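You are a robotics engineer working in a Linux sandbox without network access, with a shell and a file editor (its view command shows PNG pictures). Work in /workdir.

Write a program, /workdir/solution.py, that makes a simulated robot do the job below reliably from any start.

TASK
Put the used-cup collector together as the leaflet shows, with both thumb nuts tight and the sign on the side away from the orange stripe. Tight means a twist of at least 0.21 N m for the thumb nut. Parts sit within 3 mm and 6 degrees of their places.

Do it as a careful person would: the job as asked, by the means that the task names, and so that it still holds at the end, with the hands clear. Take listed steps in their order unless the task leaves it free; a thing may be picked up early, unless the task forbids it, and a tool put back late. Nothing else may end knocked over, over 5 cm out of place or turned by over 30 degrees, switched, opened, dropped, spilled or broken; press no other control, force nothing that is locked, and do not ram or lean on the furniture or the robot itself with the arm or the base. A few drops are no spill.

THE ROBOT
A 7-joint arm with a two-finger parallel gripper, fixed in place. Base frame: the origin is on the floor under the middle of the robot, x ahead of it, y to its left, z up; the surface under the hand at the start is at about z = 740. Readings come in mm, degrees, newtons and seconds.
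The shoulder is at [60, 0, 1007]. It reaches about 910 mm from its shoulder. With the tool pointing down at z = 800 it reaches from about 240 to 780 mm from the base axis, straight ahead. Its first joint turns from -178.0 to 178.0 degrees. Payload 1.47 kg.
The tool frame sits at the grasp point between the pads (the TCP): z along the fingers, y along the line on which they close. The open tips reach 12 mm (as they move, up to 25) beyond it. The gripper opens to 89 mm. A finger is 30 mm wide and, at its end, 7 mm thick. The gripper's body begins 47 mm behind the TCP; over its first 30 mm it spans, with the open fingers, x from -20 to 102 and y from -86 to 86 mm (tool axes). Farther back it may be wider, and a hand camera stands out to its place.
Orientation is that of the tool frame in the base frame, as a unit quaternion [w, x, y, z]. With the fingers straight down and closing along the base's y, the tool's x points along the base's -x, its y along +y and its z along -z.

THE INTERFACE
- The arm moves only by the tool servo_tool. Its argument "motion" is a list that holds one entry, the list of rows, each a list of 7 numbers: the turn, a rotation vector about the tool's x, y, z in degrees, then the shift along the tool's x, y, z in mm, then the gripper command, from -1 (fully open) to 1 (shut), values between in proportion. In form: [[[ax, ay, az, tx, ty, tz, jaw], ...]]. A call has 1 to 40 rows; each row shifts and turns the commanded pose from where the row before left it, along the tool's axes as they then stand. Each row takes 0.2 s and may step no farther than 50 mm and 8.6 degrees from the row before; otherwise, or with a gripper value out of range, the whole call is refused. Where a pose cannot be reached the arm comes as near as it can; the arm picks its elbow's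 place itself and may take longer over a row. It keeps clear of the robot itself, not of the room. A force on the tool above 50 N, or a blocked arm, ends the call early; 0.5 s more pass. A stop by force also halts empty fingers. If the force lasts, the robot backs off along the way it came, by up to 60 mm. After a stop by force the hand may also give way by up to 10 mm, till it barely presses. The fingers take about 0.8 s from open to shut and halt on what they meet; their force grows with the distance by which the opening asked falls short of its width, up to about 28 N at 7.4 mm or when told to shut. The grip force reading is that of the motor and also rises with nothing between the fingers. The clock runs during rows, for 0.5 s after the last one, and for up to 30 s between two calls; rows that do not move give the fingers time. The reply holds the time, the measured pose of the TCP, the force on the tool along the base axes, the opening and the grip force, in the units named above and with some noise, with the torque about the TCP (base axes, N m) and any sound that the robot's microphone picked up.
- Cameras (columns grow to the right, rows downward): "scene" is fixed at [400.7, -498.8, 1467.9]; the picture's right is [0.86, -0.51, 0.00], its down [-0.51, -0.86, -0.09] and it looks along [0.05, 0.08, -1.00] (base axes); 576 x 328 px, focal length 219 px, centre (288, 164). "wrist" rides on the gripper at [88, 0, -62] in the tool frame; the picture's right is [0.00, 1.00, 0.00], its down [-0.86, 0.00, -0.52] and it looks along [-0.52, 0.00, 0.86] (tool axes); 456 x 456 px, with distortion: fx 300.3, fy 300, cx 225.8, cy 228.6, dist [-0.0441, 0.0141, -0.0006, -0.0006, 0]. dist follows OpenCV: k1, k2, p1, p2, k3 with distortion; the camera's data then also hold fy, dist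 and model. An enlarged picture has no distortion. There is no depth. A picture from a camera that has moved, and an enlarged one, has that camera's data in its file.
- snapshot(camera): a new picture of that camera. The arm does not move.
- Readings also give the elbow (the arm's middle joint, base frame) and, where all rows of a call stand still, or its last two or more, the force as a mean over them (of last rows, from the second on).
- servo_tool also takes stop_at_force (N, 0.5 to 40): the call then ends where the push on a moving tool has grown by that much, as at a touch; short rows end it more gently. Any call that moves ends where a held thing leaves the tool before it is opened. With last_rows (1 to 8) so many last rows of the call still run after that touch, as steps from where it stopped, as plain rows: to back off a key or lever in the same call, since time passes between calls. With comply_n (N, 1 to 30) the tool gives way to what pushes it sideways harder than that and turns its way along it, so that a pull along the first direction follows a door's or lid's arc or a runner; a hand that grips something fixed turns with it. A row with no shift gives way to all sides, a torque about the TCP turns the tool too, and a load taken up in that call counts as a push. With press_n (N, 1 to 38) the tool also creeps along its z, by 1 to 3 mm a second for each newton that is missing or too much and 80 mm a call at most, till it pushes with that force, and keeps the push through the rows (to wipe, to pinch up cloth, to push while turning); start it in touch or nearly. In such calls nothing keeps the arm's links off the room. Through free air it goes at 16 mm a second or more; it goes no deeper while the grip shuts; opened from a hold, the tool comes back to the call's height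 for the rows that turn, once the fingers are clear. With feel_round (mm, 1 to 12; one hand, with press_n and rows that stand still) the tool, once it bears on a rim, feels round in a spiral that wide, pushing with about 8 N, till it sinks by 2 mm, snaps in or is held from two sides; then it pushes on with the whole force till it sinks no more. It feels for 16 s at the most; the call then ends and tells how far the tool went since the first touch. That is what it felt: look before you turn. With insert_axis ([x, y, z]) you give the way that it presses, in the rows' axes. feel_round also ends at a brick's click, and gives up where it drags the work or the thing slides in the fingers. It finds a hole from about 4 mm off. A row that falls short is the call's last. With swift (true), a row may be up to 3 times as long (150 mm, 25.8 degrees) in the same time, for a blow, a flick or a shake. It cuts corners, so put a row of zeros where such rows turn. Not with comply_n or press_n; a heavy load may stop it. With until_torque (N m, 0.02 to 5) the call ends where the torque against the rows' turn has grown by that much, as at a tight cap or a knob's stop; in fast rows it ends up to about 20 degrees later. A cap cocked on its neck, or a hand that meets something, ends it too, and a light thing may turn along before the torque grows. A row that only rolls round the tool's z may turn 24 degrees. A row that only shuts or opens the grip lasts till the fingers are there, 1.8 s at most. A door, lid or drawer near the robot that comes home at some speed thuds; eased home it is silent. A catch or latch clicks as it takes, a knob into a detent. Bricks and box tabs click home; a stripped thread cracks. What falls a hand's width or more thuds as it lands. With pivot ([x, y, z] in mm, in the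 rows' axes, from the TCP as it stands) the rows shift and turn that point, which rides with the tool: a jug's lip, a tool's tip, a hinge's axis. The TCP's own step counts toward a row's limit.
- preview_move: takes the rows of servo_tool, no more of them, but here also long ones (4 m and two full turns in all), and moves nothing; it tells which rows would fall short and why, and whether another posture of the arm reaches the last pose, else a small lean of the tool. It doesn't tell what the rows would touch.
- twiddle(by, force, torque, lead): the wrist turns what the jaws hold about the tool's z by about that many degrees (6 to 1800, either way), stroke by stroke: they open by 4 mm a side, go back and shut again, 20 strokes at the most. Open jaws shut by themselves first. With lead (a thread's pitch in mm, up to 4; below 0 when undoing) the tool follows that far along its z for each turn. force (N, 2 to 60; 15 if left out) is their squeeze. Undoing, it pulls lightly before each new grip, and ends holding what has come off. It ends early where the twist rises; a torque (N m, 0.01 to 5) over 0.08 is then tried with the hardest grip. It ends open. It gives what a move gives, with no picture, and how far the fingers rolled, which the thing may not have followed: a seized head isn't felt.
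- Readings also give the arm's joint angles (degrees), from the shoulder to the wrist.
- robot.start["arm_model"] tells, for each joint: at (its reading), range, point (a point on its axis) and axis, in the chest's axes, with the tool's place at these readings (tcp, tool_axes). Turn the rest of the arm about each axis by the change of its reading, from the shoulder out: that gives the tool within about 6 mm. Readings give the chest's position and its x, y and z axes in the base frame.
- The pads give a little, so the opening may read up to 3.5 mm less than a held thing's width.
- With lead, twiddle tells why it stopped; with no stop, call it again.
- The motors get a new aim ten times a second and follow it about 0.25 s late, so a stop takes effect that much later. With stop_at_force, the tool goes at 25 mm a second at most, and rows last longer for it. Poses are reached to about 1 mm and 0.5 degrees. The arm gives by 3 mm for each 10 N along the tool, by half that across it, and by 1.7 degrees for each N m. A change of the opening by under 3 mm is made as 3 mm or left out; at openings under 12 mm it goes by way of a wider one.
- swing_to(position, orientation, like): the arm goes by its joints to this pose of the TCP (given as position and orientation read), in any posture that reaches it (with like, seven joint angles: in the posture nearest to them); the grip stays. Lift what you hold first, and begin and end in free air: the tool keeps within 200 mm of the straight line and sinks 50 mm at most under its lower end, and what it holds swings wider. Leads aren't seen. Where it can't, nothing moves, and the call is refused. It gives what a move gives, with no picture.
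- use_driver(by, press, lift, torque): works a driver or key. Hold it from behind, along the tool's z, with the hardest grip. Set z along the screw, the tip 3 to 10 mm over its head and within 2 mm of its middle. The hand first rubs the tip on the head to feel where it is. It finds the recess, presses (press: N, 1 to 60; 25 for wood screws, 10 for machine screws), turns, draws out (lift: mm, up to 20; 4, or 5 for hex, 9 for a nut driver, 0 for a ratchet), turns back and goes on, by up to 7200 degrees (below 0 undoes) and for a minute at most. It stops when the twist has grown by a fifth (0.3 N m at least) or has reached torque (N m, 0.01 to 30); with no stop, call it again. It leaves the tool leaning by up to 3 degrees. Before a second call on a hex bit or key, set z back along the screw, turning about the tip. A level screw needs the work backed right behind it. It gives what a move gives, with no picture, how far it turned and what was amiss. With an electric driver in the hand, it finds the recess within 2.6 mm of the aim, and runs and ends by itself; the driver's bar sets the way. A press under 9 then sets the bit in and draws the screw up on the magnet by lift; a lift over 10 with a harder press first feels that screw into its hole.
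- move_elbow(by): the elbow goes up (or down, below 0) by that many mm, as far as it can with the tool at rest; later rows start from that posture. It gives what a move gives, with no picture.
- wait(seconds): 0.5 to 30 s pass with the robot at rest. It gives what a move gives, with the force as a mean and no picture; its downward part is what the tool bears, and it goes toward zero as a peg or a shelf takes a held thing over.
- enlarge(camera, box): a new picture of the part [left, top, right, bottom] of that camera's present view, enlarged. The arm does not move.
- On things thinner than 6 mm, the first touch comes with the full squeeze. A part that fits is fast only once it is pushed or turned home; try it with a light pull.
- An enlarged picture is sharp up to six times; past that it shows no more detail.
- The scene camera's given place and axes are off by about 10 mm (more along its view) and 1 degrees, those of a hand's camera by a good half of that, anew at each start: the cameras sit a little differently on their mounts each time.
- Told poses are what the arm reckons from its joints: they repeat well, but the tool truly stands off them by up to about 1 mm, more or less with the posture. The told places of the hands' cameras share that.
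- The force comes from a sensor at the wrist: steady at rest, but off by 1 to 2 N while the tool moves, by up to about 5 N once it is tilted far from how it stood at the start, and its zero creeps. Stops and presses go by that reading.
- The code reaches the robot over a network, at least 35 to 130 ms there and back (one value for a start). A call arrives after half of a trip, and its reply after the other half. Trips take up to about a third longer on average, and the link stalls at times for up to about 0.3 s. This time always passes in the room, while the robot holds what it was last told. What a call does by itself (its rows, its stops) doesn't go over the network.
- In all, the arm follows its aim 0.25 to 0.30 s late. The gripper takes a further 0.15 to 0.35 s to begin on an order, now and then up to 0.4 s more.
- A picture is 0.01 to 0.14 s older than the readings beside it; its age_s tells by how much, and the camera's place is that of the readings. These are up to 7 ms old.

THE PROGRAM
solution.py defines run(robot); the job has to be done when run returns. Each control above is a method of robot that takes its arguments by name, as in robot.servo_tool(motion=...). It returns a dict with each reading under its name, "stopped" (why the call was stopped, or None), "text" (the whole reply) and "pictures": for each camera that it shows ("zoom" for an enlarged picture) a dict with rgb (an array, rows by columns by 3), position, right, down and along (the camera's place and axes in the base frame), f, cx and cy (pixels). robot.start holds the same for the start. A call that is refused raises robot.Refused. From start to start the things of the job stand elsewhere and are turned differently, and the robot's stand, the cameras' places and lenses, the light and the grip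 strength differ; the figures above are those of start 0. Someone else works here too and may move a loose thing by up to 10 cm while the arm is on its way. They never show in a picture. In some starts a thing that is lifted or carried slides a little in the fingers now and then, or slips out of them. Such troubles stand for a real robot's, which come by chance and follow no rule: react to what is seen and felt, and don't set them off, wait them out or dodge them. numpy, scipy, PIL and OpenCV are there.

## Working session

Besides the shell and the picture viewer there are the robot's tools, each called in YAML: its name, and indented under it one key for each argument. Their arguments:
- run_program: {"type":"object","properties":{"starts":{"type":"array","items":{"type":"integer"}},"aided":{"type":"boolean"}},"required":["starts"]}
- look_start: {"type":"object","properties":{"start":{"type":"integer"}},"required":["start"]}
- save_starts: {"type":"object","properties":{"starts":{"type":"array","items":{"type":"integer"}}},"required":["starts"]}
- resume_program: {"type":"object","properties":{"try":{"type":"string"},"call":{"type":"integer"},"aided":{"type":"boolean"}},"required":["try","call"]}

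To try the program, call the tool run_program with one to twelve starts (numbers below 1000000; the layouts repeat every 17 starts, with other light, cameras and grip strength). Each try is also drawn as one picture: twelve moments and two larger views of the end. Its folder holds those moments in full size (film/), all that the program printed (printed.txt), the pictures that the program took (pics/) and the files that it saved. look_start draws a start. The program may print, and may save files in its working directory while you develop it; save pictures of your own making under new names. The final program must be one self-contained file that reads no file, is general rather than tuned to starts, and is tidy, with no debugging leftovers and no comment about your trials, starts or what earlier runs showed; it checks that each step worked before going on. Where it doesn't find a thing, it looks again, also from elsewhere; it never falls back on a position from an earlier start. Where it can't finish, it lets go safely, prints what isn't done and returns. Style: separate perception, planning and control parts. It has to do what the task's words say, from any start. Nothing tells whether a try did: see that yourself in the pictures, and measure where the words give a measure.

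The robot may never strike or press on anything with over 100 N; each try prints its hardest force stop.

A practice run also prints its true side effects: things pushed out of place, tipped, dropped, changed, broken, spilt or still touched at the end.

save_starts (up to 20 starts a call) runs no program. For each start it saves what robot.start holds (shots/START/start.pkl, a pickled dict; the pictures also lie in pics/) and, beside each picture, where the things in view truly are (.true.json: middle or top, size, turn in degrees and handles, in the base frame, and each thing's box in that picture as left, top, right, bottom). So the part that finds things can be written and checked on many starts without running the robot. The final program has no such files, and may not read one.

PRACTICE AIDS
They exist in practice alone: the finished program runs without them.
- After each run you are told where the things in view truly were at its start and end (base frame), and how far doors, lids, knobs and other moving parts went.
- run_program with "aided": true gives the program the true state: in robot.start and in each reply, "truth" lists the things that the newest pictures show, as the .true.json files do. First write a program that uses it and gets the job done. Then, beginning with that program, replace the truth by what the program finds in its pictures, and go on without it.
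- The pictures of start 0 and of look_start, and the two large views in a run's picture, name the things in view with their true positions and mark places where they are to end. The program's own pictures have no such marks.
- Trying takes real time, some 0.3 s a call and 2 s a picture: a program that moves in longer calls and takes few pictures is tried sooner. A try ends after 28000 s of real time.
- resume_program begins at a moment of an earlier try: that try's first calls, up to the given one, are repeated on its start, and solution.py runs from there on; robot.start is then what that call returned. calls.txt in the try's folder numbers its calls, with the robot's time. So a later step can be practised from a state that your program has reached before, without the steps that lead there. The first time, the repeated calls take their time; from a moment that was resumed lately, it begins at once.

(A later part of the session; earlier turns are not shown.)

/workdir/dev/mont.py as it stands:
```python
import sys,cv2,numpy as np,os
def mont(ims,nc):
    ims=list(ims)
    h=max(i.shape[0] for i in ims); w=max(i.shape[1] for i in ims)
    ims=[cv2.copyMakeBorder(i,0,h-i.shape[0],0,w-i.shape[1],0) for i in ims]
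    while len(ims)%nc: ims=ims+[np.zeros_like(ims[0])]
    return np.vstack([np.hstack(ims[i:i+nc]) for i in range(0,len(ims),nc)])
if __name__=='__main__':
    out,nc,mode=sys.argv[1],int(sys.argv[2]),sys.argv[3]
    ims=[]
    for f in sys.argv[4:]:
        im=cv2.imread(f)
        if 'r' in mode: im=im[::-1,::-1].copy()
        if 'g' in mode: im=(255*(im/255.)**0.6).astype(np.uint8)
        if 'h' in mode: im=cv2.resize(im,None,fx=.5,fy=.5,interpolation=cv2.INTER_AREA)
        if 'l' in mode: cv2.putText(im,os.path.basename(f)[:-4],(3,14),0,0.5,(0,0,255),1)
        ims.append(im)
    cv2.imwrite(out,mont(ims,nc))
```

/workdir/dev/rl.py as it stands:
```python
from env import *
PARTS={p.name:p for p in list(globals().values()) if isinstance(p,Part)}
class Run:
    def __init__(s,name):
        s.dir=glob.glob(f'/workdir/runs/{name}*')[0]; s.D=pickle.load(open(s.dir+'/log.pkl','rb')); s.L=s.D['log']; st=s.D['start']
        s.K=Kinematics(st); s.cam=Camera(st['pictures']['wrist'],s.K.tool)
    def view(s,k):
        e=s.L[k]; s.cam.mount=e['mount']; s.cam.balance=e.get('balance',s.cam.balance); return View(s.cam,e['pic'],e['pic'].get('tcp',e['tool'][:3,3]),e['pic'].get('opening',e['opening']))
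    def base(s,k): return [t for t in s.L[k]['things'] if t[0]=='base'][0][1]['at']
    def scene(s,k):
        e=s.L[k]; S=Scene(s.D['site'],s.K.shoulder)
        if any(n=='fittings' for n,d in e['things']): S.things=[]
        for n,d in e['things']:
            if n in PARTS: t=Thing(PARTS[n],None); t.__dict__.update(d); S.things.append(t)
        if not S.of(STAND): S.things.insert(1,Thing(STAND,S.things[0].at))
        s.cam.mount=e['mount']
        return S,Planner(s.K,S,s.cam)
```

```bash
cd /workdir; cat dev/src/h_job.py | sed -n 330,640p; cat dev/dbg.py
```

```text
            self.hold = inverse(view.tool) @ best.at
        return view

    # ---- putting down ----

    def carrying_to(self, at):
        """The tool pose that brings the held thing to `at`, with as little turning as its shape allows."""
        now = self.arm.aim @ self.hold
        at = max((at @ spin for spin in spins(self.held.part)), key=lambda p: np.sum(p[:3, :3] * now[:3, :3]))
        if not self.held.part.symmetry:
            at = pose(at[:3, 3], turn_between(now[:3, 2], at[:3, 2]) @ now[:3, :3])
        return at @ inverse(self.hold)

    def bring_over(self, at, height):
        """Carries the held thing to this height above the pose `at`."""
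        hold = inverse(self.hold)
        spin = self.planner.stance(self.held.part, shifted(at, 2 * Z), self.grip, hold, margin=.3)[1]
        if spin is None:
            raise Trouble(f"the {self.held.part.name} cannot be put there as it is held")
        self.travel(shifted(at @ spin @ hold, height * Z))

    def lower(self, target, depth):
        """Lowers the held thing into a seat that is this deep; True if it went all the way down."""
        def standing_off():
            return apply(self.arm.tool @ self.hold - target, self.held.part.middle)[2]

        self.move(self.carrying_to(shifted(target, max(standing_off(), depth + 6) * Z)), 5)
        self.arm.feel(self.carrying_to(shifted(target, -3 * Z)), 5)
        note("lowered", twist_of(inverse(target) @ self.arm.tool @ self.hold), self.arm.stopped)
        if depth and standing_off() > 2 and self.arm.opening > 1:
            self.arm.search_hole(-Z, 4, 8)
            note("searched", twist_of(inverse(target) @ self.arm.tool @ self.hold), self.arm.stopped)
        if self.arm.opening < 1:
            raise Trouble(f"the {self.held.part.name} has left the fingers")
        return standing_off() < 2

    def insert(self, carrier, seat, depth):
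        """Brings the held thing over its seat on the carrier and lowers it in; returns where the seat was seen."""
        part = self.held.part
        self.bring_over(carrier.at @ seat, depth + 18)
        for _ in range(3):
            view = self.check_hold(apply(carrier.at @ seat, 1.3 * part.skin[part.skin[:, 2] < depth]))
            sighting = measure([view], carrier.part, carrier.at, slack(1.2, .3, .1, .2), self.others(carrier))
            note("carrier", sighting, carrier.part, twist_of(inverse(carrier.at) @ sighting.at), view=view)
            shows = sighting.edges > .5 and sighting.in_view > .15
            if not shows:
                whole = measure([view], joined(self.scene.built()), self.base.at, slack(1.2, .3, .1, .2), [self.held])
                note("whole", whole, BASE)
                if whole.edges < .25 and whole.in_view > .1:
                    raise Trouble("the collector is not where it was")
            target = (sighting.at if shows else carrier.at) @ seat
            if self.lower(target, depth):
                return target
            self.move(self.carrying_to(shifted(target, (depth + 18) * Z)), 10)
        raise Trouble(f"the {part.name} does not go in")

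    def let_go(self):
        """Opens the fingers and draws them back."""
        self.held.at = self.arm.tool @ self.hold
        self.arm.set_fingers(self.grip.opening)
        self.scene.things.append(self.held)
        self.held = None
        self.move(self.planner.way_out(self.arm.aim, 70, self.riding()), 10)

    def set_down(self, at):
        """Puts the held thing on the table, or back into its holder."""
        depth = HOLDER_DEPTH if self.held.part is SIGN and at[2, 2] > .97 else 0
        self.bring_over(at, depth + 25)
        with contextlib.suppress(Trouble):  # however it is held, it can be lowered by feel
            self.check_hold()
        self.lower(at, depth)
        self.held.doubtful = True
        self.let_go()

    def recover(self):
        """Gets the hand empty after a trouble."""
        self.arm.rest()
        if self.held and self.arm.opening < 1:
            note("dropped", self.held.part, apply(inverse(self.base.at), self.arm.tool[:3, 3]), view=self.look())
            thing, self.held = self.held, None
            thing.at = shifted(thing.source, (self.arm.tool @ self.hold - thing.source)[:3, 3] * [1, 1, 0])
            thing.doubtful, thing.tried = True, []
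            self.scene.things.append(thing)
            self.move(self.planner.way_out(self.arm.aim, 70, self.riding()), 10)
            self.arm.set_fingers(Arm.WIDEST)
        if self.held:
            self.set_down(self.held.source)

    # ---- the steps ----

    def fit(self, part, carrier, seat, depth):
        """Finds a loose part and puts it at its seat on the carrier, into which it goes by `depth`."""
        def attempt():
            if sum(thing.part in KIT for thing in self.scene.things) < sum(KIT.values()):
                self.search_table([])
            self.check_collector()
            place = carrier.at @ seat
            loose = [thing for thing in self.scene.of(part) if thing.loose]
            if not loose:
                raise Trouble(f"the {part.name} is nowhere to be seen")
            thing = min(loose, key=lambda other: np.linalg.norm(other.middle - place[:3, 3]))
            thing.seat = place
            self.locate(thing)
            if not seated(part, thing.at, place):
                self.take(thing)
                place = self.insert(carrier, seat, depth)
                self.let_go()
                view = self.look(thing.skin)
                sighting = measure([view], part, place, slack(1.5, 1.5, 1.5, 1.5), self.others(thing))
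                note("fitted", sighting, part, twist_of(inverse(place) @ sighting.at), view=view)
                if sighting.merit < .25 or not seated(part, sighting.at, place):
                    raise Trouble(f"the {part.name} does not seem to sit in its place")
                thing.at = sighting.at
            thing.at, thing.loose = thing.at if part is PLATE else place, False
            note("done", part)
            return thing

        fitted = [thing for thing in self.scene.of(part)
                  if not thing.loose and np.linalg.norm((thing.at - carrier.at @ seat)[:2, 3]) < 10]
        return fitted[0] if fitted else self.keep_trying(attempt)

    def take(self, thing):
        """Picks a thing up so that it can go to its seat.

        One that lies awkwardly is first set down another way, or pushed into the open.
        """
        for _ in range(6):
            resting = None if thing.part is PLATE else settled(thing.part, thing.at, self.base.at[2, 3])
            thing.at = thing.at if resting is None else resting
            if grasp := self.planner.grasp(thing, thing.seat):
                return self.pick(thing, *grasp)
            if stopover := self.planner.stopover(thing):
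                note("stopover", thing.part, twist_of(inverse(self.base.at) @ stopover[0]))
                self.pick(thing, *stopover[1])
                self.set_down(stopover[0])
                thing.tried = []
            elif stroke := self.planner.nudge(thing):
                self.nudge(thing, *stroke)
                self.check_collector()
            else:
                break
            self.locate(thing)
        thing.doubtful = True
        raise Trouble(f"there is no way to take the {thing.part.name}")

    def nudge(self, thing, first, way, dragging):
        """Pushes or drags a thing along gently with the shut fingers."""
        thing.tried.append(first)
        self.arm.set_fingers(0)
        self.travel(shifted(first, 50 * Z))
        thing.doubtful = True
        touches = not self.arm.feel(shifted(first, -9 * dragging * Z), 3)
        if touches == dragging:
            self.move(shifted(self.arm.aim, -1.2 * dragging * Z))
            begun = self.arm.tool
            self.arm.feel(shifted(self.arm.aim, way), 9 if dragging else 5)
            note("stroke", self.arm.stopped)
            thing.at = shifted(thing.at, (self.arm.tool - begun)[:3, 3] * [1, 1, 0])
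            self.move(shifted(self.arm.aim, 3 * (Z if dragging else -unit(way))), 3)
        note("pushed", thing.part, dragging, way, (self.arm.tool - first)[:3, 3], self.arm.stopped, view=self.look())
        self.move(shifted(self.arm.aim, 50 * Z), 10)
        self.arm.set_fingers(Arm.WIDEST)

    def straddle(self, thing):
        """Puts the open fingers round a fitted thing, as straight from above as may be."""
        grip = thing.part.grips[0]
        for hold, _ in self.planner.holds(thing.part, grip):
            spin = self.planner.stance(thing.part, thing.at, grip, hold, [thing], margin=.3)[1]
            if spin is not None:
                self.arm.set_fingers(grip.opening)
                self.travel(backed(thing.at @ spin @ hold, 40))
                return self.move(thing.at @ spin @ hold, 10)
        raise Trouble(f"the {thing.part.name} is out of reach")

    @staticmethod
    def gap_under(nut):
        return THREAD + (nut.at - nut.seat)[2, 3]

    def turn_nut(self, nut, turns, **options):
        """Turns a nut on its post and measures where that leaves it; returns why the turning stopped, if it did."""
        self.straddle(nut)
        self.arm.twiddle(360 * turns, lead=PITCH * np.sign(turns), **options)
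        stopped = self.arm.stopped or ""
        view = self.look(nut.middle + 1.5 * (nut.skin - nut.middle))
        self.move(backed(self.arm.aim, 40))
        if self.arm.opening < 10:
            raise Trouble("the fingers have missed a thumb nut")
        nut.at = shifted(nut.at, -min(turns * PITCH, self.gap_under(nut)) * Z)
        sighting = measure([view], NUT, nut.at, slack(1.5, 3, .1, .1))
        gap = nut_gap(view, sighting.at)
        note("turned", sighting, NUT, turns, stopped, "gap", gap, view=view)
        if gap is None:
            raise Trouble("no post shows in a thumb nut")
        nut.at = shifted(nut.at, (gap - self.gap_under(nut)) * Z)
        return stopped

    def run_down(self, nut):
        """Turns a nut down its thread till it nearly meets the plate; bearing on it alone, it would lever it up."""
        while (gap := self.gap_under(nut)) > 1.7:
            self.turn_nut(nut, min((gap - 1.1) / PITCH, 2.5))
            if self.gap_under(nut) > gap - .2:
                self.turn_nut(nut, -.5)
                raise Trouble("a thumb nut does not run down its thread")

    def tighten(self, nut):
        stopped = self.turn_nut(nut, 2.5, torque=self.TWIST)
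        told = re.search(r"about ([\d.]+) N m", stopped)
        if "torque asked for" not in stopped and not (told and float(told[1]) >= self.LEAST_TWIST):
            raise Trouble("a thumb nut has not taken the full twist")
        if self.gap_under(nut) > self.MOST_GAP:
            self.turn_nut(nut, -1)
            raise Trouble("a thumb nut is fast but not down on the plate")

    def stand_straight(self, sign):
        """The sign has play in its slot: while it leans, one finger eases it just past upright."""
        self.straddle(sign)
        around, across, grip = self.arm.aim, sign.at[:3, 0], SIGN.grips[0]
        touch, past, pushed = (grip.opening - grip.width) / 2, dict.fromkeys(SIDES, 1.2), None
        for _ in range(9):
            view = self.look(sign.skin)
            guesses = [sign.at @ pose(rotation=turn(Y, angle)) for angle in (-3.5, 0, 3.5)]
            sighting = max((measure([view], SIGN, guess, np.array([.7, 1, .5, .5, 2, .5]), self.others(sign), sign.at)
                            for guess in guesses), key=lambda other: other.merit)
            lean = 90 - angle_between(sighting.at[:3, 2], across)
            note("straight", sighting, SIGN, lean, past, view=view)
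            if abs(lean) < self.MOST_LEAN:
                break
            way = -1 if lean > 0 else 1
            if pushed:
                past[pushed] += .35 if way == pushed else -.5  # it fell back, or went over
            self.move(shifted(around, (touch - 7) * way * across), 3)
            self.move(shifted(around, (touch + past[way]) * way * across), .7)
            self.move(around, 3)
            self.arm.rest(2)
            pushed = way
        self.move(backed(self.arm.aim, 50), 10)
        if abs(lean) >= self.MOST_LEAN:
            raise Trouble("the sign does not stay upright")

    def fit_tubes(self):
        for side in SIDES:
            self.fit(TUBE, self.base, pose((0, side * SPIGOT_Y, DECK)), 12)

    def fit_nuts(self):
        height = PLATE_FOOT + PLATE_TOP + THREAD
        seats = [pose((0, side * POST_Y, height)) for side in SIDES]
        first, second = [self.fit(NUT, self.base, seat, POST_TOP - height) for seat in seats]
        for action, nut in ((self.run_down, second), (self.run_down, first), (self.tighten, first),
                            (self.tighten, second), (self.tighten, first)):
            self.keep_trying(lambda: action(nut), self.check_collector)

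    def fit_sign(self):
        sign = self.fit(SIGN, self.scene.of(PLATE)[0], pose((SLOT_X, 0, PLATE_TOP)), SLOT_TOP - PLATE_TOP)
        self.keep_trying(lambda: self.stand_straight(sign), self.check_collector)

    def steps(self):
        """The leaflet's steps in their order, as (name, action)."""
        def one(part):
            return self.scene.of(part)[0]

        return [
            ("finding the parts", lambda: self.keep_trying(self.survey)),
            ("finding the stripe", lambda: self.keep_trying(self.find_stripe)),
            ("the drain bottle", lambda: self.fit(BOTTLE, self.base, pose((0, 0, DECK)), 8)),
            ("the cup tubes", self.fit_tubes),
            ("the top plate", lambda: self.fit(PLATE, self.base, pose((0, 0, PLATE_FOOT)), POST_TOP - PLATE_FOOT)),
            ("the thumb nuts", self.fit_nuts),
            ("the funnel", lambda: self.fit(FUNNEL, one(PLATE), pose((0, 0, COLLAR_TOP - SPOUT)), SPOUT)),
            ("the strainer", lambda: self.fit(STRAINER, one(FUNNEL), pose((0, 0, LEDGE)), 70 - LEDGE)),
            ("the sign", self.fit_sign)]

    def withdraw(self):
        """Puts down whatever is still held, and takes the hand clear of everything."""
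        try:
            self.recover()
        except Trouble:
            if self.held:
                self.arm.feel(shifted(self.arm.aim, (TABLE - self.arm.aim[2, 3]) * Z), 4)
                self.let_go()
        if self.scene:
            self.look_from(apply(self.scene.site, (-60, 0, 100)), 380, [self.ABOVE])


def run(robot):
    job = Assembly(robot)
    steps, done, setbacks = job.steps(), 0, 0
    while done < len(steps):
        try:
            steps[done][1]()
            done += 1
        except (Setback, Trouble, robot.Refused) as trouble:
            if not isinstance(trouble, Setback) or setbacks == job.TRIES:
                print(f"Stopped: {trouble}. Not done: {', '.join(name for name, _ in steps[done:])}.")
                break
            print(f"Going back: {trouble}.")
            done, setbacks = 2, setbacks + 1
    else:
        print("The collector is put together.")
    try:
        job.withdraw()
    except (Trouble, robot.Refused) as trouble:
        print(f"The hand could not be taken clear: {trouble}.")


# ---- development only ----
import pickle, time, traceback, copy
np.set_printoptions(suppress=True, precision=2, linewidth=250)
_LOG = []
_PARTS = {p.name: p for p in list(globals().values()) if isinstance(p, Part)}
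class _Proxy:
    def __init__(s, robot, n=0):
        s.r, s.n, s.start, s.Refused, s.f = robot, n, robot.start, robot.Refused, open('calls_full.txt', 'w')
    def __getattr__(s, name):
        def call(**k):
            s.n += 1
            a = dict(k)
            if 'motion' in a: m = np.array(a.pop('motion')[0]); a['rows'] = len(m); a['sum'] = m[:, :6].sum(0).round(2).tolist(); a['jaw'] = round(m[-1, 6], 2)
            if 'position' in a: a = {q: np.round(v, 1).tolist() for q, v in a.items() if q != 'orientation'}
            try: r = getattr(s.r, name)(**k)
            except s.Refused as e: print(s.n, name, a, 'REFUSED', e, file=s.f, flush=True); raise
            print(s.n, name, a, '->', *[r.get(q) for q in ('position', 'joint angles', 'force', 'ft_torque', 'grip_width', 'finger_force', 'stopped') if r.get(q) is not None],
                  [l for l in r['text'].split('\n') if ':' not in l[:18] or 'sound' in l[:18]] if name != 'enlarge' else '', file=s.f, flush=True)
            s.last = r
            return r
        return call
def _overlay(view, items):
    im = (255 * (np.clip(view.rgb[..., ::-1], 0, 255) / 255.) ** .6).astype(np.uint8).copy()
    im[view.free == 0] = im[view.free == 0] * .8 + np.array([0, 0, 25])
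    for k, (part, at) in enumerate(items):
        P, n = view.outline(part.shape, at, 7)
        for p in view.project(apply(at, P)):
            cv2.circle(im, tuple(np.round(p * 16).astype(int).tolist()), 12, [(0, 255, 0), (255, 0, 255)][k % 2], -1, cv2.LINE_AA, 4)
    return im
def _state(j):
    th = lambda t: (t.part.name, {k: v for k, v in t.__dict__.items() if isinstance(v, (np.ndarray, bool, np.bool_, int, float, type(None)))})
    return dict(call=j.arm.robot.n, things=[th(t) for t in j.scene.things] if j.scene else [], held=j.held and th(j.held), hold=j.hold, grip=j.held and j.held.part.grips.index(j.grip),
                aim=j.arm.aim, tool=j.arm.tool, jaw=j.arm.jaw, opening=j.arm.opening, mount=j.camera.mount, balance=j.camera.balance)
def note(tag, *a, view=None):
    out, items = [], []
    for i, x in enumerate(a):
        if isinstance(x, Sighting):
            items.append((a[i + 1], x.at))
            b = note.job.base.at if note.job.base else np.eye(4)
            l = inverse(b) @ x.at
            out.append('m%.2f e%.2f v%.2f at%s tilt%.1f' % (x.merit, x.edges, x.in_view, l[:3, 3].round(1), angle_between(l[:3, 2], Z)))
        elif isinstance(x, Part): out[:0] = [x.name] * (x.name not in out)
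        elif isinstance(x, float): out.append('%.2f' % x)
        else: out.append(str(x)[:40] if isinstance(x, str) and x.startswith('stopped in') else str(x))
    k = len(_LOG)
    if not (_LOG and tag in ('search', 'examined') and out == note.last): print(f'{k}/{note.job.arm.robot.n} {tag}:', *out, file=note.f, flush=True)
    note.last = out
    _LOG.append(dict(tag=tag, items=[(p.name, at) for p, at in items], pic=getattr(view, 'raw', None), **_state(note.job)))
    if view is not None:
        im = _overlay(view, items); cv2.putText(im, f'{k} {tag}', (3, 14), 0, .55, (0, 255, 255), 1); cv2.imwrite('n%03d.png' % k, im)
_view_init = View.__init__
def _vi(self, camera, picture, tcp, opening):
    _view_init(self, camera, picture, tcp, opening); self.raw = dict(picture, tcp=tcp, opening=opening)
View.__init__ = _vi
_asm_init = Assembly.__init__
def _ai(self, robot):
    _asm_init(self, robot); note.job = self; self.start = robot.start
Assembly.__init__ = _ai
def resume(robot, folder, k):
    D = pickle.load(open(f'/workdir/runs/{folder}/log.pkl', 'rb')); e = D['log'][k]
    now = robot.start; robot.start = D['start']; job = Assembly(robot); robot.n = e['call']
    if 'position' not in now: now = robot.wait(seconds=.5)
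    job.arm._read(now); job.arm.aim, job.arm.jaw, job.camera.mount = e['aim'], e['jaw'], e['mount']
    job.scene = Scene(D['site'], job.kinematics.shoulder); job.planner = Planner(job.kinematics, job.scene, job.camera)
    def th(x):
        t = Thing(_PARTS[x[0]], None); t.__dict__.update(x[1]); return t
    job.scene.things = [th(x) for x in e['things'] if x[0] in _PARTS]; job.camera.balance = e.get('balance', job.camera.balance); job.held, job.hold = e['held'] and th(e['held']), e['hold']
    job.grip = job.held and job.held.part.grips[e.get('grip') or 0]
    job.base = job.scene.of(BASE)[0]
    if job.scene.of(FITTINGS) and not job.scene.of(STAND): job.scene.things.insert(1, Thing(STAND, job.scene.things[0].at))
    if not job.scene.of(FITTINGS): job.scene.things[:0] = [None, None]; job.scene.place_fittings(levelled(job.base.at) if job.base.at[:3, 0] @ D['site'][:3, 0] > 0 else levelled(job.base.at) @ HALF_TURN)
    return job
_run = run
def run(robot):
    t0 = time.time(); note.f = open('notes.txt', 'w')
    try: globals().get('experiment', _run)(_Proxy(robot))
    except Exception: traceback.print_exc(limit=-2)
    print('real %.0f s, cpu %.0f s' % (time.time() - t0, time.process_time()))
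    j = note.job
    pickle.dump(dict(log=_LOG, start=dict(j.start), site=j.scene and j.scene.site), open('log.pkl', 'wb'))
```

```bash
cd /workdir/dev; timeout 500 python body.py | cut -c1-260 | head -90
```

```text
shoulder [  60.1     0.12 1007.  ] limits [-165.  -50. -165.   36. -120.  -60. -165.] [165. 108. 165. 178. 120. 168. 165.]
[[  60.    0. 1007.]
 [  60.    0. 1007.]
 [  60.    0. 1300.]
 [ 113.    0. 1300.]
 [  35.    0. 1642.]
 [  35.    0. 1642.]
 [ -41.    0. 1739.]]
r5 z5 r6 z6 r7 z7 rhand j2 j4
refused
([24, 1303, 24, 1303, 91, 1258, 2, -87, 149], '032_start114', '134')
([127, 1252, 127, 1252, 223, 1181, 151, -58, 153], '032_start113', '128')
([127, 1252, 127, 1252, 223, 1181, 151, -58, 153], '032_start113', '133')
([127, 1252, 127, 1252, 223, 1181, 151, -58, 153], '032_start113', '137')
([136, 1103, 136, 1103, 229, 1026, 152, -49, 175], '046_start165', '465')
([146, 1075, 146, 1075, 229, 986, 152, -40, 176], '046_start165', '462')
([151, 1125, 151, 1125, 251, 1055, 160, -47, 170], '037_start131', '525')
([152, 1124, 152, 1124, 251, 1054, 160, -47, 170], '046_start165', '468')
([156, 1124, 156, 1124, 252, 1049, 169, -45, 169], '041_start148', '543')
([157, 1151, 157, 1151, 263, 1088, 166, -48, 166], '036_start122', '551')
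([157, 1128, 157, 1128, 259, 1059, 159, -45, 168], '037_start131', '528')
([158, 1154, 158, 1154, 234, 1057, 164, -48, 165], '053_start194', '191')
([158, 1154, 158, 1154, 234, 1057, 162, -48, 165], '053_start194', '215')
([160, 1226, 160, 1226, 275, 1180, 167, -50, 154], '032_start111', '273')
([160, 1121, 160, 1121, 253, 1042, 175, -44, 169], '037_start131', '522')
([163, 1123, 163, 1123, 254, 1043, 179, -43, 168], '041_start148', '540')
([168, 1195, 168, 1195, 286, 1162, 162, -47, 158], '036_start122', '554')
([180, 1295, 180, 1295, 295, 1250, 186, -45, 140], '032_start113', '497')
([182, 1298, 182, 1298, 303, 1310, 160, -44, 140], '033_start111', '41')
([194, 1294, 194, 1294, 305, 1241, 205, -42, 139], '041_start147', '78')
([197, 1298, 197, 1298, 310, 1250, 204, -41, 138], '036_start127', '461')
([199, 1350, 199, 1350, 268, 1248, 165, -39, 128], '037_start128', '303')
([207, 1303, 207, 1303, 311, 1240, 225, -39, 136], '036_start113', '251')
([208, 1313, 208, 1313, 303, 1241, 233, -38, 134], '044_start162', '2158')
([211, 1314, 211, 1314, 305, 1241, 236, -38, 133], '045_start162', '516')
([213, 1274, 213, 1274, 283, 1180, 212, -38, 140], '036_start113', '155')
([213, 1292, 213, 1292, 325, 1241, 223, -38, 137], '044_start162', '381')
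([214, 1273, 214, 1273, 283, 1180, 212, -38, 140], '035_start113', '309')
([214, 1296, 214, 1296, 316, 1230, 233, -37, 136], '053_start194', '230')
([215, 1316, 215, 1316, 307, 1241, 243, -37, 132], '044_start162', '1335')
([216, 1296, 216, 1296, 318, 1231, 235, -37, 136], '037_start131', '539')
([271, 1041, 271, 1041, 389, 1068, 244, -3, 154], '036_start113', '616')
([271, 1064, 271, 1064, 384, 1089, 239, -7, 153], '042_start155', '670')
([388, 1022, 388, 1022, 464, 931, 375, 18, 130], '041_start146', '681')
([416, 976, 416, 976, 482, 894, 395, 28, 123], '035_start118', '115')
([456, 1012, 456, 1012, 544, 930, 451, 29, 114], '036_start112', '386')
([460, 1285, 460, 1285, 531, 1192, 458, 11, 91], '035_start113', '625')
([487, 1123, 487, 1123, 551, 1025, 477, 23, 102], '036_start127', '240')
short [[182, 1082, 182, 1082, 234, 984, 164, -59, 169], [174, 1070, 174, 1070, 235, 973, 162, -47, 171]]
accepted 11734
([115, 1296, 115, 1296, 229, 1250, 121, -59, 146], '032_start114', '434')
([137, 1068, 137, 1068, 238, 998, 147, -42, 178], '043_start160', '157')
([140, 1070, 140, 1070, 217, 973, 157, -41, 177], '053_start194', '244')
([141, 1071, 141, 1071, 217, 974, 173, -41, 177], '036_start126', '236')
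([146, 1054, 146, 1054, 222, 957, 170, -35, 177], '046_start165', '274')
([148, 1055, 148, 1055, 224, 958, 154, -35, 177], '036_start126', '282')
([149, 1074, 149, 1074, 225, 977, 165, -39, 175], '046_start165', '275')
([153, 1216, 153, 1216, 268, 1171, 159, -52, 157], '032_start114', '25')
([156, 1099, 156, 1099, 224, 996, 180, -42, 172], '032_start114', '143')
([157, 1097, 157, 1097, 225, 994, 181, -41, 172], '037_start131', '259')
([157, 1054, 157, 1054, 234, 957, 175, -31, 175], '046_start165', '276')
([159, 1097, 159, 1097, 227, 994, 183, -40, 172], '046_start165', '192')
([160, 1055, 160, 1055, 236, 958, 162, -31, 174], '036_start126', '281')
([160, 1099, 160, 1099, 227, 995, 183, -40, 171], '041_start148', '275')
([161, 1421, 161, 1421, 241, 1328, 171, -41, 117], '041_start148', '250')
([163, 1110, 163, 1110, 239, 1013, 193, -41, 170], '041_start148', '412')
([166, 1110, 166, 1110, 242, 1013, 174, -40, 169], '036_start126', '283')
([166, 1094, 166, 1094, 241, 996, 167, -38, 171], '040_start143', '157')
([168, 1158, 168, 1158, 278, 1109, 152, -45, 163], '032_start114', '337')
([168, 1094, 168, 1094, 242, 996, 167, -37, 170], '036_start126', '203')
([168, 1091, 168, 1091, 252, 1002, 175, -36, 171], '037_start131', '521')
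([168, 1420, 168, 1420, 249, 1329, 183, -40, 116], '041_start148', '254')
([168, 1093, 168, 1093, 243, 995, 168, -37, 170], '053_start194', '159')
([170, 1092, 170, 1092, 254, 1002, 179, -36, 170], '041_start148', '539')
([171, 1161, 171, 1161, 271, 1089, 189, -45, 162], '037_start131', '228')
([171, 1092, 171, 1092, 238, 990, 194, -36, 170], '037_start131', '270')
([173, 1286, 173, 1286, 288, 1241, 179, -46, 143], '031_start124', '85')
([174, 1110, 174, 1110, 250, 1013, 206, -38, 168], '036_start124', '281')
([175, 1107, 175, 1107, 265, 1023, 182, -37, 168], '036_start122', '550')
([175, 1102, 175, 1102, 264, 1019, 175, -36, 168], '046_start164', '426')
([177, 1119, 177, 1119, 253, 1022, 202, -38, 166], '036_start126', '468')
([178, 1109, 178, 1109, 253, 1012, 189, -37, 167], '037_start131', '394')
([178, 1073, 178, 1073, 265, 990, 168, -30, 170], '041_start147', '977')
([182, 1114, 182, 1114, 261, 1018, 189, -36, 166], '040_start141', '236')
([182, 1114, 182, 1114, 260, 1019, 189, -36, 166], '040_start143', '222')
([182, 1136, 182, 1136, 280, 1067, 154, -39, 164], '046_start165', '471')
([183, 1349, 183, 1349, 254, 1248, 182, -42, 130], '036_start124', '118')
([183, 1109, 183, 1109, 259, 1012, 197, -35, 166], '036_start124', '282')
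([184, 1154, 184, 1154, 260, 1057, 187, -40, 161], '040_start141', '182')
([184, 1155, 184, 1155, 260, 1058, 186, -40, 161], '042_start158', '175')
```

```bash
cd /workdir; md5sum solution.py dev/final_solution.py; ls /tmp/bash_jobs.$UID | wc -l; for r in 046_start165:455,476 041_start148:536,548 053_start194:186,196; do n=${r%%:*}; echo "== $n"; sed -n "${r##*:}p" runs/$n/calls_full.txt | cut -c1-330; done
```

```text
d2b0311022bedf9fae0d23384197096b  solution.py
d2b0311022bedf9fae0d23384197096b  dev/final_solution.py
1
== 046_start165
455 servo_tool {'rows': 4, 'sum': [0.0, -0.0, -0.0, 2.78, -0.0, -14.74], 'jaw': np.float64(1.0)} -> [466.0, -318.5, 796.0] [0.7, 0.1, -0.9] [0.02, 0.1, 0.0] 57.6 26.6 ["joints allow a turn about the tool's z of: [130.0, -290.0]"]
456 servo_tool {'rows': 3, 'sum': [-0.0, 0.0, -0.0, 4.63, -0.0, -24.57], 'jaw': np.float64(1.0)} -> [466.6, -319.0, 820.9] [0.5, 0.1, -0.8] [0.03, 0.06, 0.0] 57.6 26.5 ["joints allow a turn about the tool's z of: [90.0, -290.0]"]
457 wait {'seconds': 0.5} -> [466.4, -319.1, 820.8] [0.8, 0.2, -0.9] [0.01, 0.1, 0.0] 57.6 27.0 []
458 enlarge {'camera': 'wrist', 'box': [88, 137, 337, 386]} -> 
459 swing_to {'position': [435.2, -274.4, 836.2], 'like': [-37.8, 6.7, 0.0, 135.1, 12.0, 31.5, 75.6]} -> [435.1, -274.2, 836.4] [0.6, -0.5, -0.6] [0.11, 0.07, 0.03] 57.6 26.8 []
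460 swing_to {'position': [395.1, -246.1, 846.2], 'like': [-43.1, -3.2, 0.0, 146.5, 45.8, 32.5, 51.1]} -> [394.7, -246.2, 846.4] [1.0, -0.5, -0.5] [0.12, 0.12, 0.07] 57.6 26.9 []
461 swing_to {'position': [349.9, -152.6, 870.7], 'like': [-51.3, -24.4, 0.0, 168.4, 79.4, 48.1, 39.0]} -> [349.2, -152.4, 870.3] [0.8, -0.5, -1.0] [0.11, 0.01, 0.11] 57.6 27.1 []
462 swing_to {'position': [347.6, -120.1, 904.4], 'like': [-49.6, -40.4, 0.0, 175.7, 79.4, 50.9, 52.4]} REFUSED it found no way there; nothing moved
463 servo_tool {'rows': 1, 'sum': [0.13, -0.19, 0.13, 0.38, 0.56, -0.53], 'jaw': np.float64(1.0)} -> [348.8, -152.3, 870.4] [0.8, -0.4, -0.3] [0.08, 0.08, 0.1] 57.6 26.5 ["joints allow a turn about the tool's z of: [130.0, -210.0]"]
464 servo_tool {'rows': 13, 'sum': [1.55, -4.73, 5.71, -35.09, 27.61, -13.49], 'jaw': np.float64(1.0)} -> [347.6, -120.2, 904.1] [0.9, -0.6, -0.7] [0.1, 0.02, 0.12] 57.6 26.5 ["joints allow a turn about the tool's z of: [120.0, -10.0]"]
465 swing_to {'position': [347.7, -120.2, 944.6], 'like': [-51.3, -49.4, 0.0, 174.6, 71.1, 54.8, 64.3]} REFUSED it found no way there; nothing moved
466 servo_tool {'rows': 1, 'sum': [-0.06, -0.01, 0.05, 0.17, 0.37, 0.07], 'jaw': np.float64(1.0)} -> [347.7, -120.3, 904.1] [1.0, -0.7, -0.8] [0.12, 0.03, 0.13] 57.6 26.7 ["joints allow a turn about the tool's z of: [120.0, 0.0]"]
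467 servo_tool {'rows': 10, 'sum': [0.06, -0.03, -0.06, -33.76, -2.44, -21.99], 'jaw': np.float64(1.0)} -> [348.3, -120.4, 917.4] [1.2, -0.6, -1.1] [0.12, 0.01, 0.13] 57.6 26.8 ["out of reach, approached as far as the arm can: row 4 (row 4: the arm would meet the robot's body; short by 4.0 mm and 0.0 degrees)", "joints allow a t
468 swing_to {'position': [381.3, -121.9, 978.5], 'like': [-44.1, -46.8, 0.0, 169.8, 76.4, 49.8, 70.6]} REFUSED it found no way there; nothing moved
469 servo_tool {'rows': 2, 'sum': [0.06, -0.01, 0.0, 21.81, 0.81, 14.99], 'jaw': np.float64(1.0)} -> [348.6, -120.5, 890.5] [0.9, -1.0, -0.7] [0.13, 0.04, 0.16] 57.6 26.8 ["joints allow a turn about the tool's z of: [120.0, -150.0]"]
470 servo_tool {'rows': 12, 'sum': [0.97, -3.07, 4.13, -67.34, -12.39, -5.36], 'jaw': np.float64(1.0)} -> [382.0, -121.8, 951.5] [1.1, -1.0, -0.7] [0.13, 0.04, 0.16] 57.6 26.7 ["joints allow a turn about the tool's z of: [110.0, -220.0]"]
471 swing_to {'position': [451.2, -51.8, 992.1], 'like': [-11.2, -39.1, 0.0, 163.8, 94.2, 22.6, 71.7]} -> [451.6, -51.3, 992.0] [0.8, -1.2, -0.7] [0.14, 0.02, 0.19] 57.6 26.9 []
472 servo_tool {'rows': 1, 'sum': [-0.0, -0.0, -0.0, -0.0, -0.01, 0.01], 'jaw': np.float64(1.0)} -> [451.3, -51.5, 992.6] [0.6, -0.9, 0.0] [0.1, 0.06, 0.15] 57.6 26.4 ["joints allow a turn about the tool's z of: [100.0, -240.0]"]
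473 wait {'seconds': 0.5} -> [451.2, -51.9, 992.7] [0.9, -0.7, -0.4] [0.08, 0.07, 0.12] 57.6 26.3 []
474 enlarge {'camera': 'wrist', 'box': [19, 0, 411, 392]} -> 
475 servo_tool {'rows': 1, 'sum': [0.23, -4.43, -0.44, 0.39, -0.24, -0.51], 'jaw': np.float64(1.0)} -> [450.8, -52.2, 991.8] [1.2, -0.9, -0.6] [0.11, 0.05, 0.17] 57.6 26.7 ["joints allow a turn about the tool's z of: [210.0, -130.0]"]
476 servo_tool {'stop_at_force': 5, 'rows': 15, 'sum': [-0.0, 0.0, -0.0, 53.71, 0.39, 25.85], 'jaw': np.float64(1.0)} -> [450.8, -52.5, 935.0] [1.0, -0.6, 0.4] [0.13, 0.02, 0.18] 57.6 26.2 stopped in row 15: the force on the tool changed by as much as was asked; the commanded pose now lies on the row's line, as far along as the 
== 041_start148
536 wait {'seconds': 0.5} -> [442.8, -308.5, 822.3] [-0.6, -0.5, -0.9] [0.05, -0.08, 0.02] 57.2 22.5 []
537 enlarge {'camera': 'wrist', 'box': [89, 144, 348, 403]} -> 
538 swing_to {'position': [353.1, -242.7, 841.4], 'like': [-45.1, -10.0, 0.0, 155.1, 48.2, 27.9, 32.9]} -> [353.1, -243.0, 841.5] [-0.6, -0.5, -0.9] [0.06, -0.11, 0.03] 57.2 22.6 []
539 swing_to {'position': [346.9, -151.2, 905.0], 'like': [-50.0, -35.8, 0.0, 170.1, 70.7, 47.2, 47.8]} -> [346.9, -150.7, 904.4] [-0.5, -0.4, -0.9] [0.05, -0.09, 0.03] 57.2 22.7 []
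540 swing_to {'position': [346.9, -151.2, 945.0], 'like': [-51.8, -43.1, 0.0, 168.3, 63.0, 52.1, 57.9]} REFUSED it found no way there; nothing moved
541 servo_tool {'rows': 1, 'sum': [-0.22, -0.11, -0.07, -0.2, 0.71, 0.51], 'jaw': np.float64(1.0)} -> [346.9, -150.2, 904.4] [-0.8, -0.5, -0.9] [0.05, -0.13, 0.02] 57.2 22.4 ["joints allow a turn about the tool's z of: [130.0, -310.0]"]
542 servo_tool {'rows': 11, 'sum': [0.22, 0.11, 0.06, -29.4, -8.46, -26.31], 'jaw': np.float64(1.0)} -> [346.4, -151.4, 945.3] [-0.9, -0.5, -0.8] [0.06, -0.13, 0.02] 57.2 23.1 ["joints allow a turn about the tool's z of: [50.0, -10.0]"]
543 swing_to {'position': [364.8, -136.5, 962.3], 'like': [-48.1, -45.3, 0.0, 169.2, 69.5, 51.2, 65.0]} REFUSED it found no way there; nothing moved
544 servo_tool {'rows': 1, 'sum': [-0.24, -0.03, -0.05, 0.21, 0.54, -0.47], 'jaw': np.float64(1.0)} -> [346.4, -151.2, 945.0] [-1.0, -0.5, -0.9] [0.06, -0.15, 0.02] 57.2 22.4 ["joints allow a turn about the tool's z of: [40.0, -10.0]"]
545 servo_tool {'rows': 7, 'sum': [1.47, -5.06, 7.9, -28.15, 3.42, 6.43], 'jaw': np.float64(1.0)} -> [349.8, -148.4, 948.1] [-0.8, -0.5, -0.7] [0.06, -0.11, 0.03] 57.2 22.8 ["out of reach, approached as far as the arm can: row 2 (row 2: the arm would meet the robot's body; short by 3.0 mm and 1.0 degrees)", "joints allow a turn 
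546 servo_tool {'rows': 2, 'sum': [0.0, 0.0, 0.0, 0.0, 0.0, 0.0], 'jaw': np.float64(-0.56)} -> [349.8, -148.5, 948.1] [-0.8, -0.7, -0.3] [0.07, -0.11, 0.05] 69.1 0.1 ["joints allow a turn about the tool's z of: [30.0, -10.0]"]
547 wait {'seconds': 1} -> [349.8, -148.5, 948.1] [-1.0, -0.6, -0.5] [0.07, -0.14, 0.04] 69.1 0.2 []
548 servo_tool {'rows': 2, 'sum': [0.0, 0.0, 0.0, 0.0, 0.0, 0.0], 'jaw': np.float64(1.0)} -> [349.8, -148.5, 948.1] [-0.8, -0.5, -0.5] [0.06, -0.13, 0.03] 0.0 15.4 ["joints allow a turn about the tool's z of: [30.0, -10.0]"]
== 053_start194
186 swing_to {'position': [214.8, -191.0, 918.1], 'like': [-72.0, -25.6, 0.0, 150.7, 23.0, 77.8, -141.6]} -> [214.3, -190.7, 917.8] [-71.1, -25.6, -0.8, 150.7, 22.6, 77.8, -141.0] [-0.7, 0.3, -1.2] [0.05, -0.14, -0.06] 45.6 0.1 []
187 servo_tool {'rows': 1, 'sum': [-0.01, 0.0, 0.0, 0.05, 0.05, 0.04], 'jaw': np.float64(-0.03)} -> [214.4, -190.8, 918.0] [-71.1, -25.6, -0.8, 150.7, 22.6, 77.7, -140.9] [-0.7, 0.3, -1.1] [0.04, -0.14, -0.06] 45.6 0.0 ["joints allow a turn about the tool's z of: [360.0, -40.0]"]
188 wait {'seconds': 0.5} -> [214.4, -190.8, 917.9] [-71.1, -25.6, -0.8, 150.7, 22.6, 77.7, -140.9] [-0.6, 0.2, -1.2] [0.06, -0.13, -0.05] 45.6 0.0 []
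189 enlarge {'camera': 'wrist', 'box': [0, 0, 456, 456]} -> 
190 servo_tool {'rows': 2, 'sum': [0.0, 0.0, 0.0, 0.0, 0.0, 0.0], 'jaw': np.float64(-0.03)} -> [214.4, -190.8, 917.9] [-71.1, -25.6, -0.8, 150.7, 22.6, 77.7, -140.9] [-0.6, 0.3, -1.1] [0.04, -0.12, -0.06] 45.6 0.1 ["joints allow a turn about the tool's z of: [360.0, -40.0]"]
191 swing_to {'position': [236.3, -154.5, 907.3], 'like': [-41.3, -47.7, 0.0, 165.1, 0.0, 62.6, 63.7]} REFUSED it found no way there; nothing moved
192 servo_tool {'rows': 1, 'sum': [0.17, -0.11, 0.25, -0.26, -0.15, -0.13], 'jaw': np.float64(-0.03)} -> [214.4, -190.8, 917.9] [-71.1, -25.6, -0.8, 150.7, 22.6, 77.7, -140.9] [-0.6, 0.4, -1.2] [0.03, -0.13, -0.07] 45.6 0.0 ["joints allow a turn about the tool's z of: [360.0, -40.0]"]
193 servo_tool {'rows': 40, 'sum': [-8.15, -12.93, 94.63, 9.88, -17.47, 19.35], 'jaw': np.float64(-0.03)} -> [221.5, -166.5, 907.9] [-84.3, -42.1, 27.2, 157.4, 26.3, 75.0, -42.0] [-0.3, 0.0, -0.4] [0.01, -0.04, -0.01] 45.6 0.1 ["joints allow a turn about the tool's z of: [270.0, -220.0]"]
194 servo_tool {'rows': 31, 'sum': [-6.0, 10.26, 71.9, -5.18, -17.23, 2.03], 'jaw': np.float64(-0.03)} -> [236.8, -154.7, 907.5] [-91.6, -65.8, 44.7, 162.0, 40.9, 79.0, 26.2] [0.1, -0.1, -0.2] [0.02, 0.02, -0.01] 45.6 0.0 ["joints allow a turn about the tool's z of: [100.0, -70.0]"]
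195 servo_tool {'rows': 5, 'sum': [-0.0, -0.0, 0.0, 0.0, -0.01, 119.95], 'jaw': np.float64(-0.03)} -> [236.3, -154.7, 834.7] [-91.0, -59.2, 57.8, 168.9, 53.1, 65.6, 24.3] [-0.1, 0.0, -0.1] [0.01, 0.0, 0.0] 45.6 0.0 ["out of reach, approached as far as the arm can: row 4 (row 4: the arm would meet the robot's body; short by 24.0 
196 wait {'seconds': 0.5} -> [236.3, -154.8, 834.9] [-90.9, -59.2, 57.7, 168.9, 53.1, 65.6, 24.3] [0.1, 0.0, -0.1] [0.01, 0.02, 0.0] 45.6 0.1 []
```

```bash
cd /workdir; grep -h -o "REFUSED.*" runs/0[345]*/calls_full.txt | cut -c1-200 | sed -E 's/[0-9]+/N/g' | sort | uniq -c | sort -rn | head; grep -l "near the robot" runs/*/calls_full.txt runs/*/printed.txt; grep -h "near the robot" runs/*/calls_full.txt | cut -c1-400 | head; grep -n -i funnel runs/046_start165/notes.txt | cut -c1-200; ls runs/054_start199/pics | tail -3; cat runs/054_start199/pics/$(ls runs/054_start199/pics | grep json | tail -1) | head -c 700
```

```text
     75 REFUSED it found no way there; nothing moved
runs/032_start113/calls_full.txt
runs/032_start113/printed.txt
runs/054_start199/printed.txt
131 servo_tool {'rows': 33, 'sum': [-6.76, 13.75, 9.58, -67.03, -57.57, -40.39], 'jaw': np.float64(0.24)} -> [207.2, -243.0, 1053.4] [0.3, 0.0, 0.5] [-0.01, 0.08, -0.03] 34.0 0.1 stopped in row 30: the arm was blocked (arm near the robot's body); the commanded pose is now the measured one ["joints allow a turn about the tool's z of: [290.0, 0.0]"]
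135 servo_tool {'rows': 8, 'sum': [-1.24, 2.26, 1.07, -7.85, -7.77, -3.56], 'jaw': np.float64(0.24)} -> [204.5, -239.9, 1052.7] [0.1, 0.0, -0.2] [-0.03, 0.0, -0.03] 34.0 0.1 stopped in row 4: the arm was blocked (arm near the robot's body); the commanded pose is now the measured one ["joints allow a turn about the tool's z of: [290.0, 0.0]"]
2:1/44 things: 9 [('fittings', [0.0, 0.0, 1.0, -0.0, 0.0, -0.0]), ('leaflet stand', [0.0, 0.0, 1.0, -0.0, 0.0, -0.0]), ('leaflet', [87.0, 0.0, 101.0, -0.0, 36.0, -0.0]), ('base', [0.0, 0.0, 0.0, 0.0, 
85:89/371 locate: drain funnel m0.85 e0.85 v0.99 at[  -6.6 -317.4    9.5] tilt70.5
86:90/387 search: drain funnel m0.86 e0.86 v0.99 at[  -6.  -317.     7.9] tilt70.2 m0.59 e0.59 v1.00 at[  -5.2 -317.1   50.5] tilt109.8 m0.37 e0.37 v1.00 at[ -11.2 -272.6   76.4] tilt167.2
87:94/399 examined: drain funnel m0.87 e0.87 v0.92 at[  -6.6 -317.     7.7] tilt69.9
88:97/404 before grasp: drain funnel m0.90 e0.90 v0.97 at[  -6.9 -317.2   10. ] tilt70.7 [-10.68   0.    68.17   0.   120.     0.  ]
91:100/412 dropped: drain funnel [  -4.59 -256.33   82.82]
93:102/434 search: drain funnel m0.82 e0.82 v0.98 at[ -19.7 -325.4    8.5] tilt70.5 m0.50 e0.50 v1.00 at[ -21.  -319.9   59.3] tilt118.9 m0.40 e0.40 v1.00 at[ -10.7 -285.6   85.6] tilt158.0
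94:106/446 examined: drain funnel m0.87 e0.87 v0.97 at[ -20.6 -325.     8.8] tilt70.4
95:109/451 before grasp: drain funnel m0.89 e0.89 v1.00 at[ -21.3 -325.3    9.9] tilt70.8 [-10.68   0.    68.17   0.   120.     0.  ]
97:111/458 in hand: drain funnel m0.91 e0.91 v0.73 at[ -21.2 -325.3   49.3] tilt70.4 [ 0.16  0.14 -0.03 -0.02 -0.37  0.05] 57.60
98:112/474 in hand: drain funnel m0.93 e0.93 v0.72 at[ -5.2  -0.9 185.4] tilt4.5 [-0.93  0.07  0.03  0.31  4.67 -0.01] 57.60
101:115/480 fitted: drain funnel m0.86 e0.86 v0.58 at[ -0.8  -1.1 128.3] tilt0.4 [-0.05 -0.81 -0.39 -0.15  0.19  0.  ]
102:116/480 done: drain funnel
109:123/510 carrier: drain funnel m0.86 e0.86 v0.61 at[ -0.2  -0.2 128.8] tilt0.2 [ 0.55  0.09  0.1   0.02 -0.04  0.  ]
994_zoom.png
998_zoom.json
998_zoom.png
{"position": [344.8, -242.6, 1031.4], "right": [0.5065, -0.8622, 0.0001], "down": [-0.8622, -0.5065, 0.0022], "along": [-0.0018, -0.0012, -1.0], "f": 289.8, "cx": 225.2, "cy": 228.1, "age_s": 0.083}
```

```bash
cd /workdir; ls runs/054_start199/film; cat dev/final.py; cat dev/ed.py; ls dev/*.py | tr '\n' ' '; grep -l "def experiment" dev/*.py | head -3
```

```text
00_0s.png
01_51s.png
02_121s.png
03_195s.png
04_295s.png
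05_460s.png
06_668s.png
07_1049s.png
08_1282s.png
09_1590s.png
10_1862s.png
11_2293s.png
import glob,re,ast,subprocess
s=''.join(open(f).read() for f in sorted(glob.glob('/workdir/dev/src/*.py')))
s=''.join(l for l in s.splitlines(True) if not re.search(r'\bnote\(',l))
s=s.rstrip()+'\n'
ast.parse(s); open('/workdir/dev/final_solution.py','w').write(s)
print(len(s.splitlines()),'lines; long:',[(i+1,len(l)) for i,l in enumerate(s.splitlines()) if len(l)>120])
t=ast.parse(s)
names=[n.id for n in ast.walk(t) if isinstance(n,ast.Name) and isinstance(n.ctx,ast.Load)]+[n.attr for n in ast.walk(t) if isinstance(n,ast.Attribute) and isinstance(n.ctx,ast.Load)]
defs={n.name for n in ast.walk(t) if isinstance(n,(ast.FunctionDef,ast.ClassDef))}|{n.id for n in ast.walk(t) if isinstance(n,ast.Name) and isinstance(n.ctx,ast.Store)}|{n.attr for n in ast.walk(t) if isinstance(n,ast.Attribute) and isinstance(n.ctx,ast.Store)}|{(a.asname or a.name) for n in ast.walk(t) if isinstance(n,(ast.Import,ast.ImportFrom)) for a in n.names}
print('unused:',sorted(d for d in defs if d not in names))
for f in ast.walk(t):
    if isinstance(f,ast.FunctionDef):
        st={n.id for n in ast.walk(f) if isinstance(n,ast.Name) and isinstance(n.ctx,ast.Store)}|{a.arg for a in f.args.args}; ld={n.id for n in ast.walk(f) if isinstance(n,ast.Name) and isinstance(n.ctx,ast.Load)}
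        if st-ld-{'_','self'}: print(f.name,st-ld-{'_','self'})
print([ (i+1,l) for i,l in enumerate(s.splitlines()) if l!=l.rstrip()], re.findall(r'\n{4,}.*',s))
def edit(p,*pairs):
    p='/workdir/dev/src/'+p if not p.startswith('/') else p
    s=open(p).read()
    for a,b in pairs:
        if isinstance(a,tuple):
            i=s.index(a[0]); j=s.index(a[1],i) if a[1] else len(s); s=s[:i]+b+s[j:]
        else:
            assert a in s,(p,a); s=s.replace(a,b)
    open(p,'w').write(s)
dev/body.py dev/col1.py dev/cont.py dev/dbg.py dev/drop.py dev/e1.py dev/e10.py dev/e11.py dev/e2.py dev/e9.py dev/ed.py dev/env.py dev/final.py dev/final_solution.py dev/g1.py dev/g2.py dev/g3.py dev/gap.py dev/gap170.py dev/geo.py dev/lay.py dev/lib0.py dev/mont.py dev/mos.py dev/rl.py dev/show.py dev/swings.py dev/t1.py dev/t10.py dev/t11.py dev/t12.py dev/t13.py dev/t14.py dev/t15.py dev/t16.py dev/t17.py dev/t18.py dev/t19.py dev/t190.py dev/t2.py dev/t20.py dev/t21.py dev/t22.py dev/t23.py dev/t3.py dev/t30.py dev/t31.py dev/t32.py dev/t4.py dev/t40.py dev/t41.py dev/t42.py dev/t43.py dev/t44.py dev/t45.py dev/t46.py dev/t47.py dev/t5.py dev/t6.py dev/t7.py dev/t8.py dev/t8b.py dev/t9.py dev/turns.py dev/v1.py dev/x.py dev/x.py
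```

View /workdir/runs/054_start199/film/09_1590s.png

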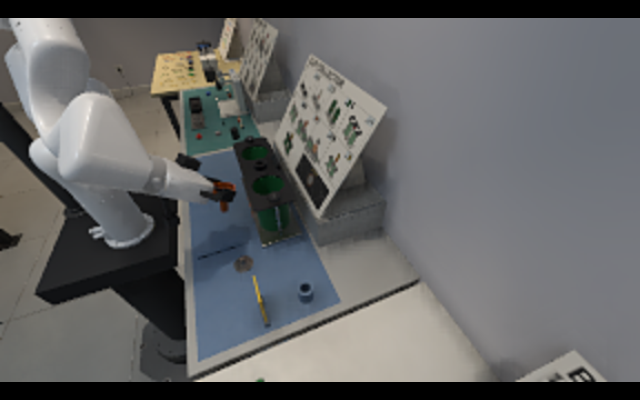

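```bash
cd /workdir; cat dev/x.py | head -30; cat dev/env.py
```

```text
def cont(robot, folder, k, upto=99):
    job = resume(robot, folder, k)
    steps, done = job.steps(), 2
    try:
        if job.held and job.arm.opening < 1: job.recover()
        while done < min(len(steps), upto):
            try: steps[done][1](); done += 1
            except Setback as s: print('Setback', s); done = 2
        print('ok')
    except Trouble as t: print('STOP', t)
    job.withdraw()
def experiment(robot):
    job = resume(robot, '042_start162', 68); job.recover(); job.patience = 12
    th = [t for t in job.scene.of(NUT) if t.loose][0]; th.at = pose(apply(job.scene.site, (20, 570, 0)))
    try: job.fit_nuts(); print('ok')
    except Trouble as t: print('STOP', t)
    job.withdraw()
import pickle,glob,time,json,sys
for f in sorted(glob.glob('/workdir/dev/src/*.py')): exec(compile(open(f).read(),f,'exec'))
from mont import mont
np.set_printoptions(suppress=True,precision=2,linewidth=200)
def overlay(view,items,sc=1):
    im=(255*(np.clip(view.rgb[...,::-1],0,255)/255.)**.7).astype(np.uint8).copy(); im[view.free==0]=im[view.free==0]//2+np.array([0,0,60],np.uint8)
    for k,(part,at) in enumerate(items):
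        P,n=view.outline(part.shape,at)
        for p in view.project(apply(at,P)): cv2.circle(im,tuple(np.round(p*16).astype(int).tolist()),12,[(0,255,0),(255,0,255),(0,255,255)][k%3],-1,cv2.LINE_AA,4)
    return cv2.resize(im,None,fx=sc,fy=sc,interpolation=cv2.INTER_AREA)
```

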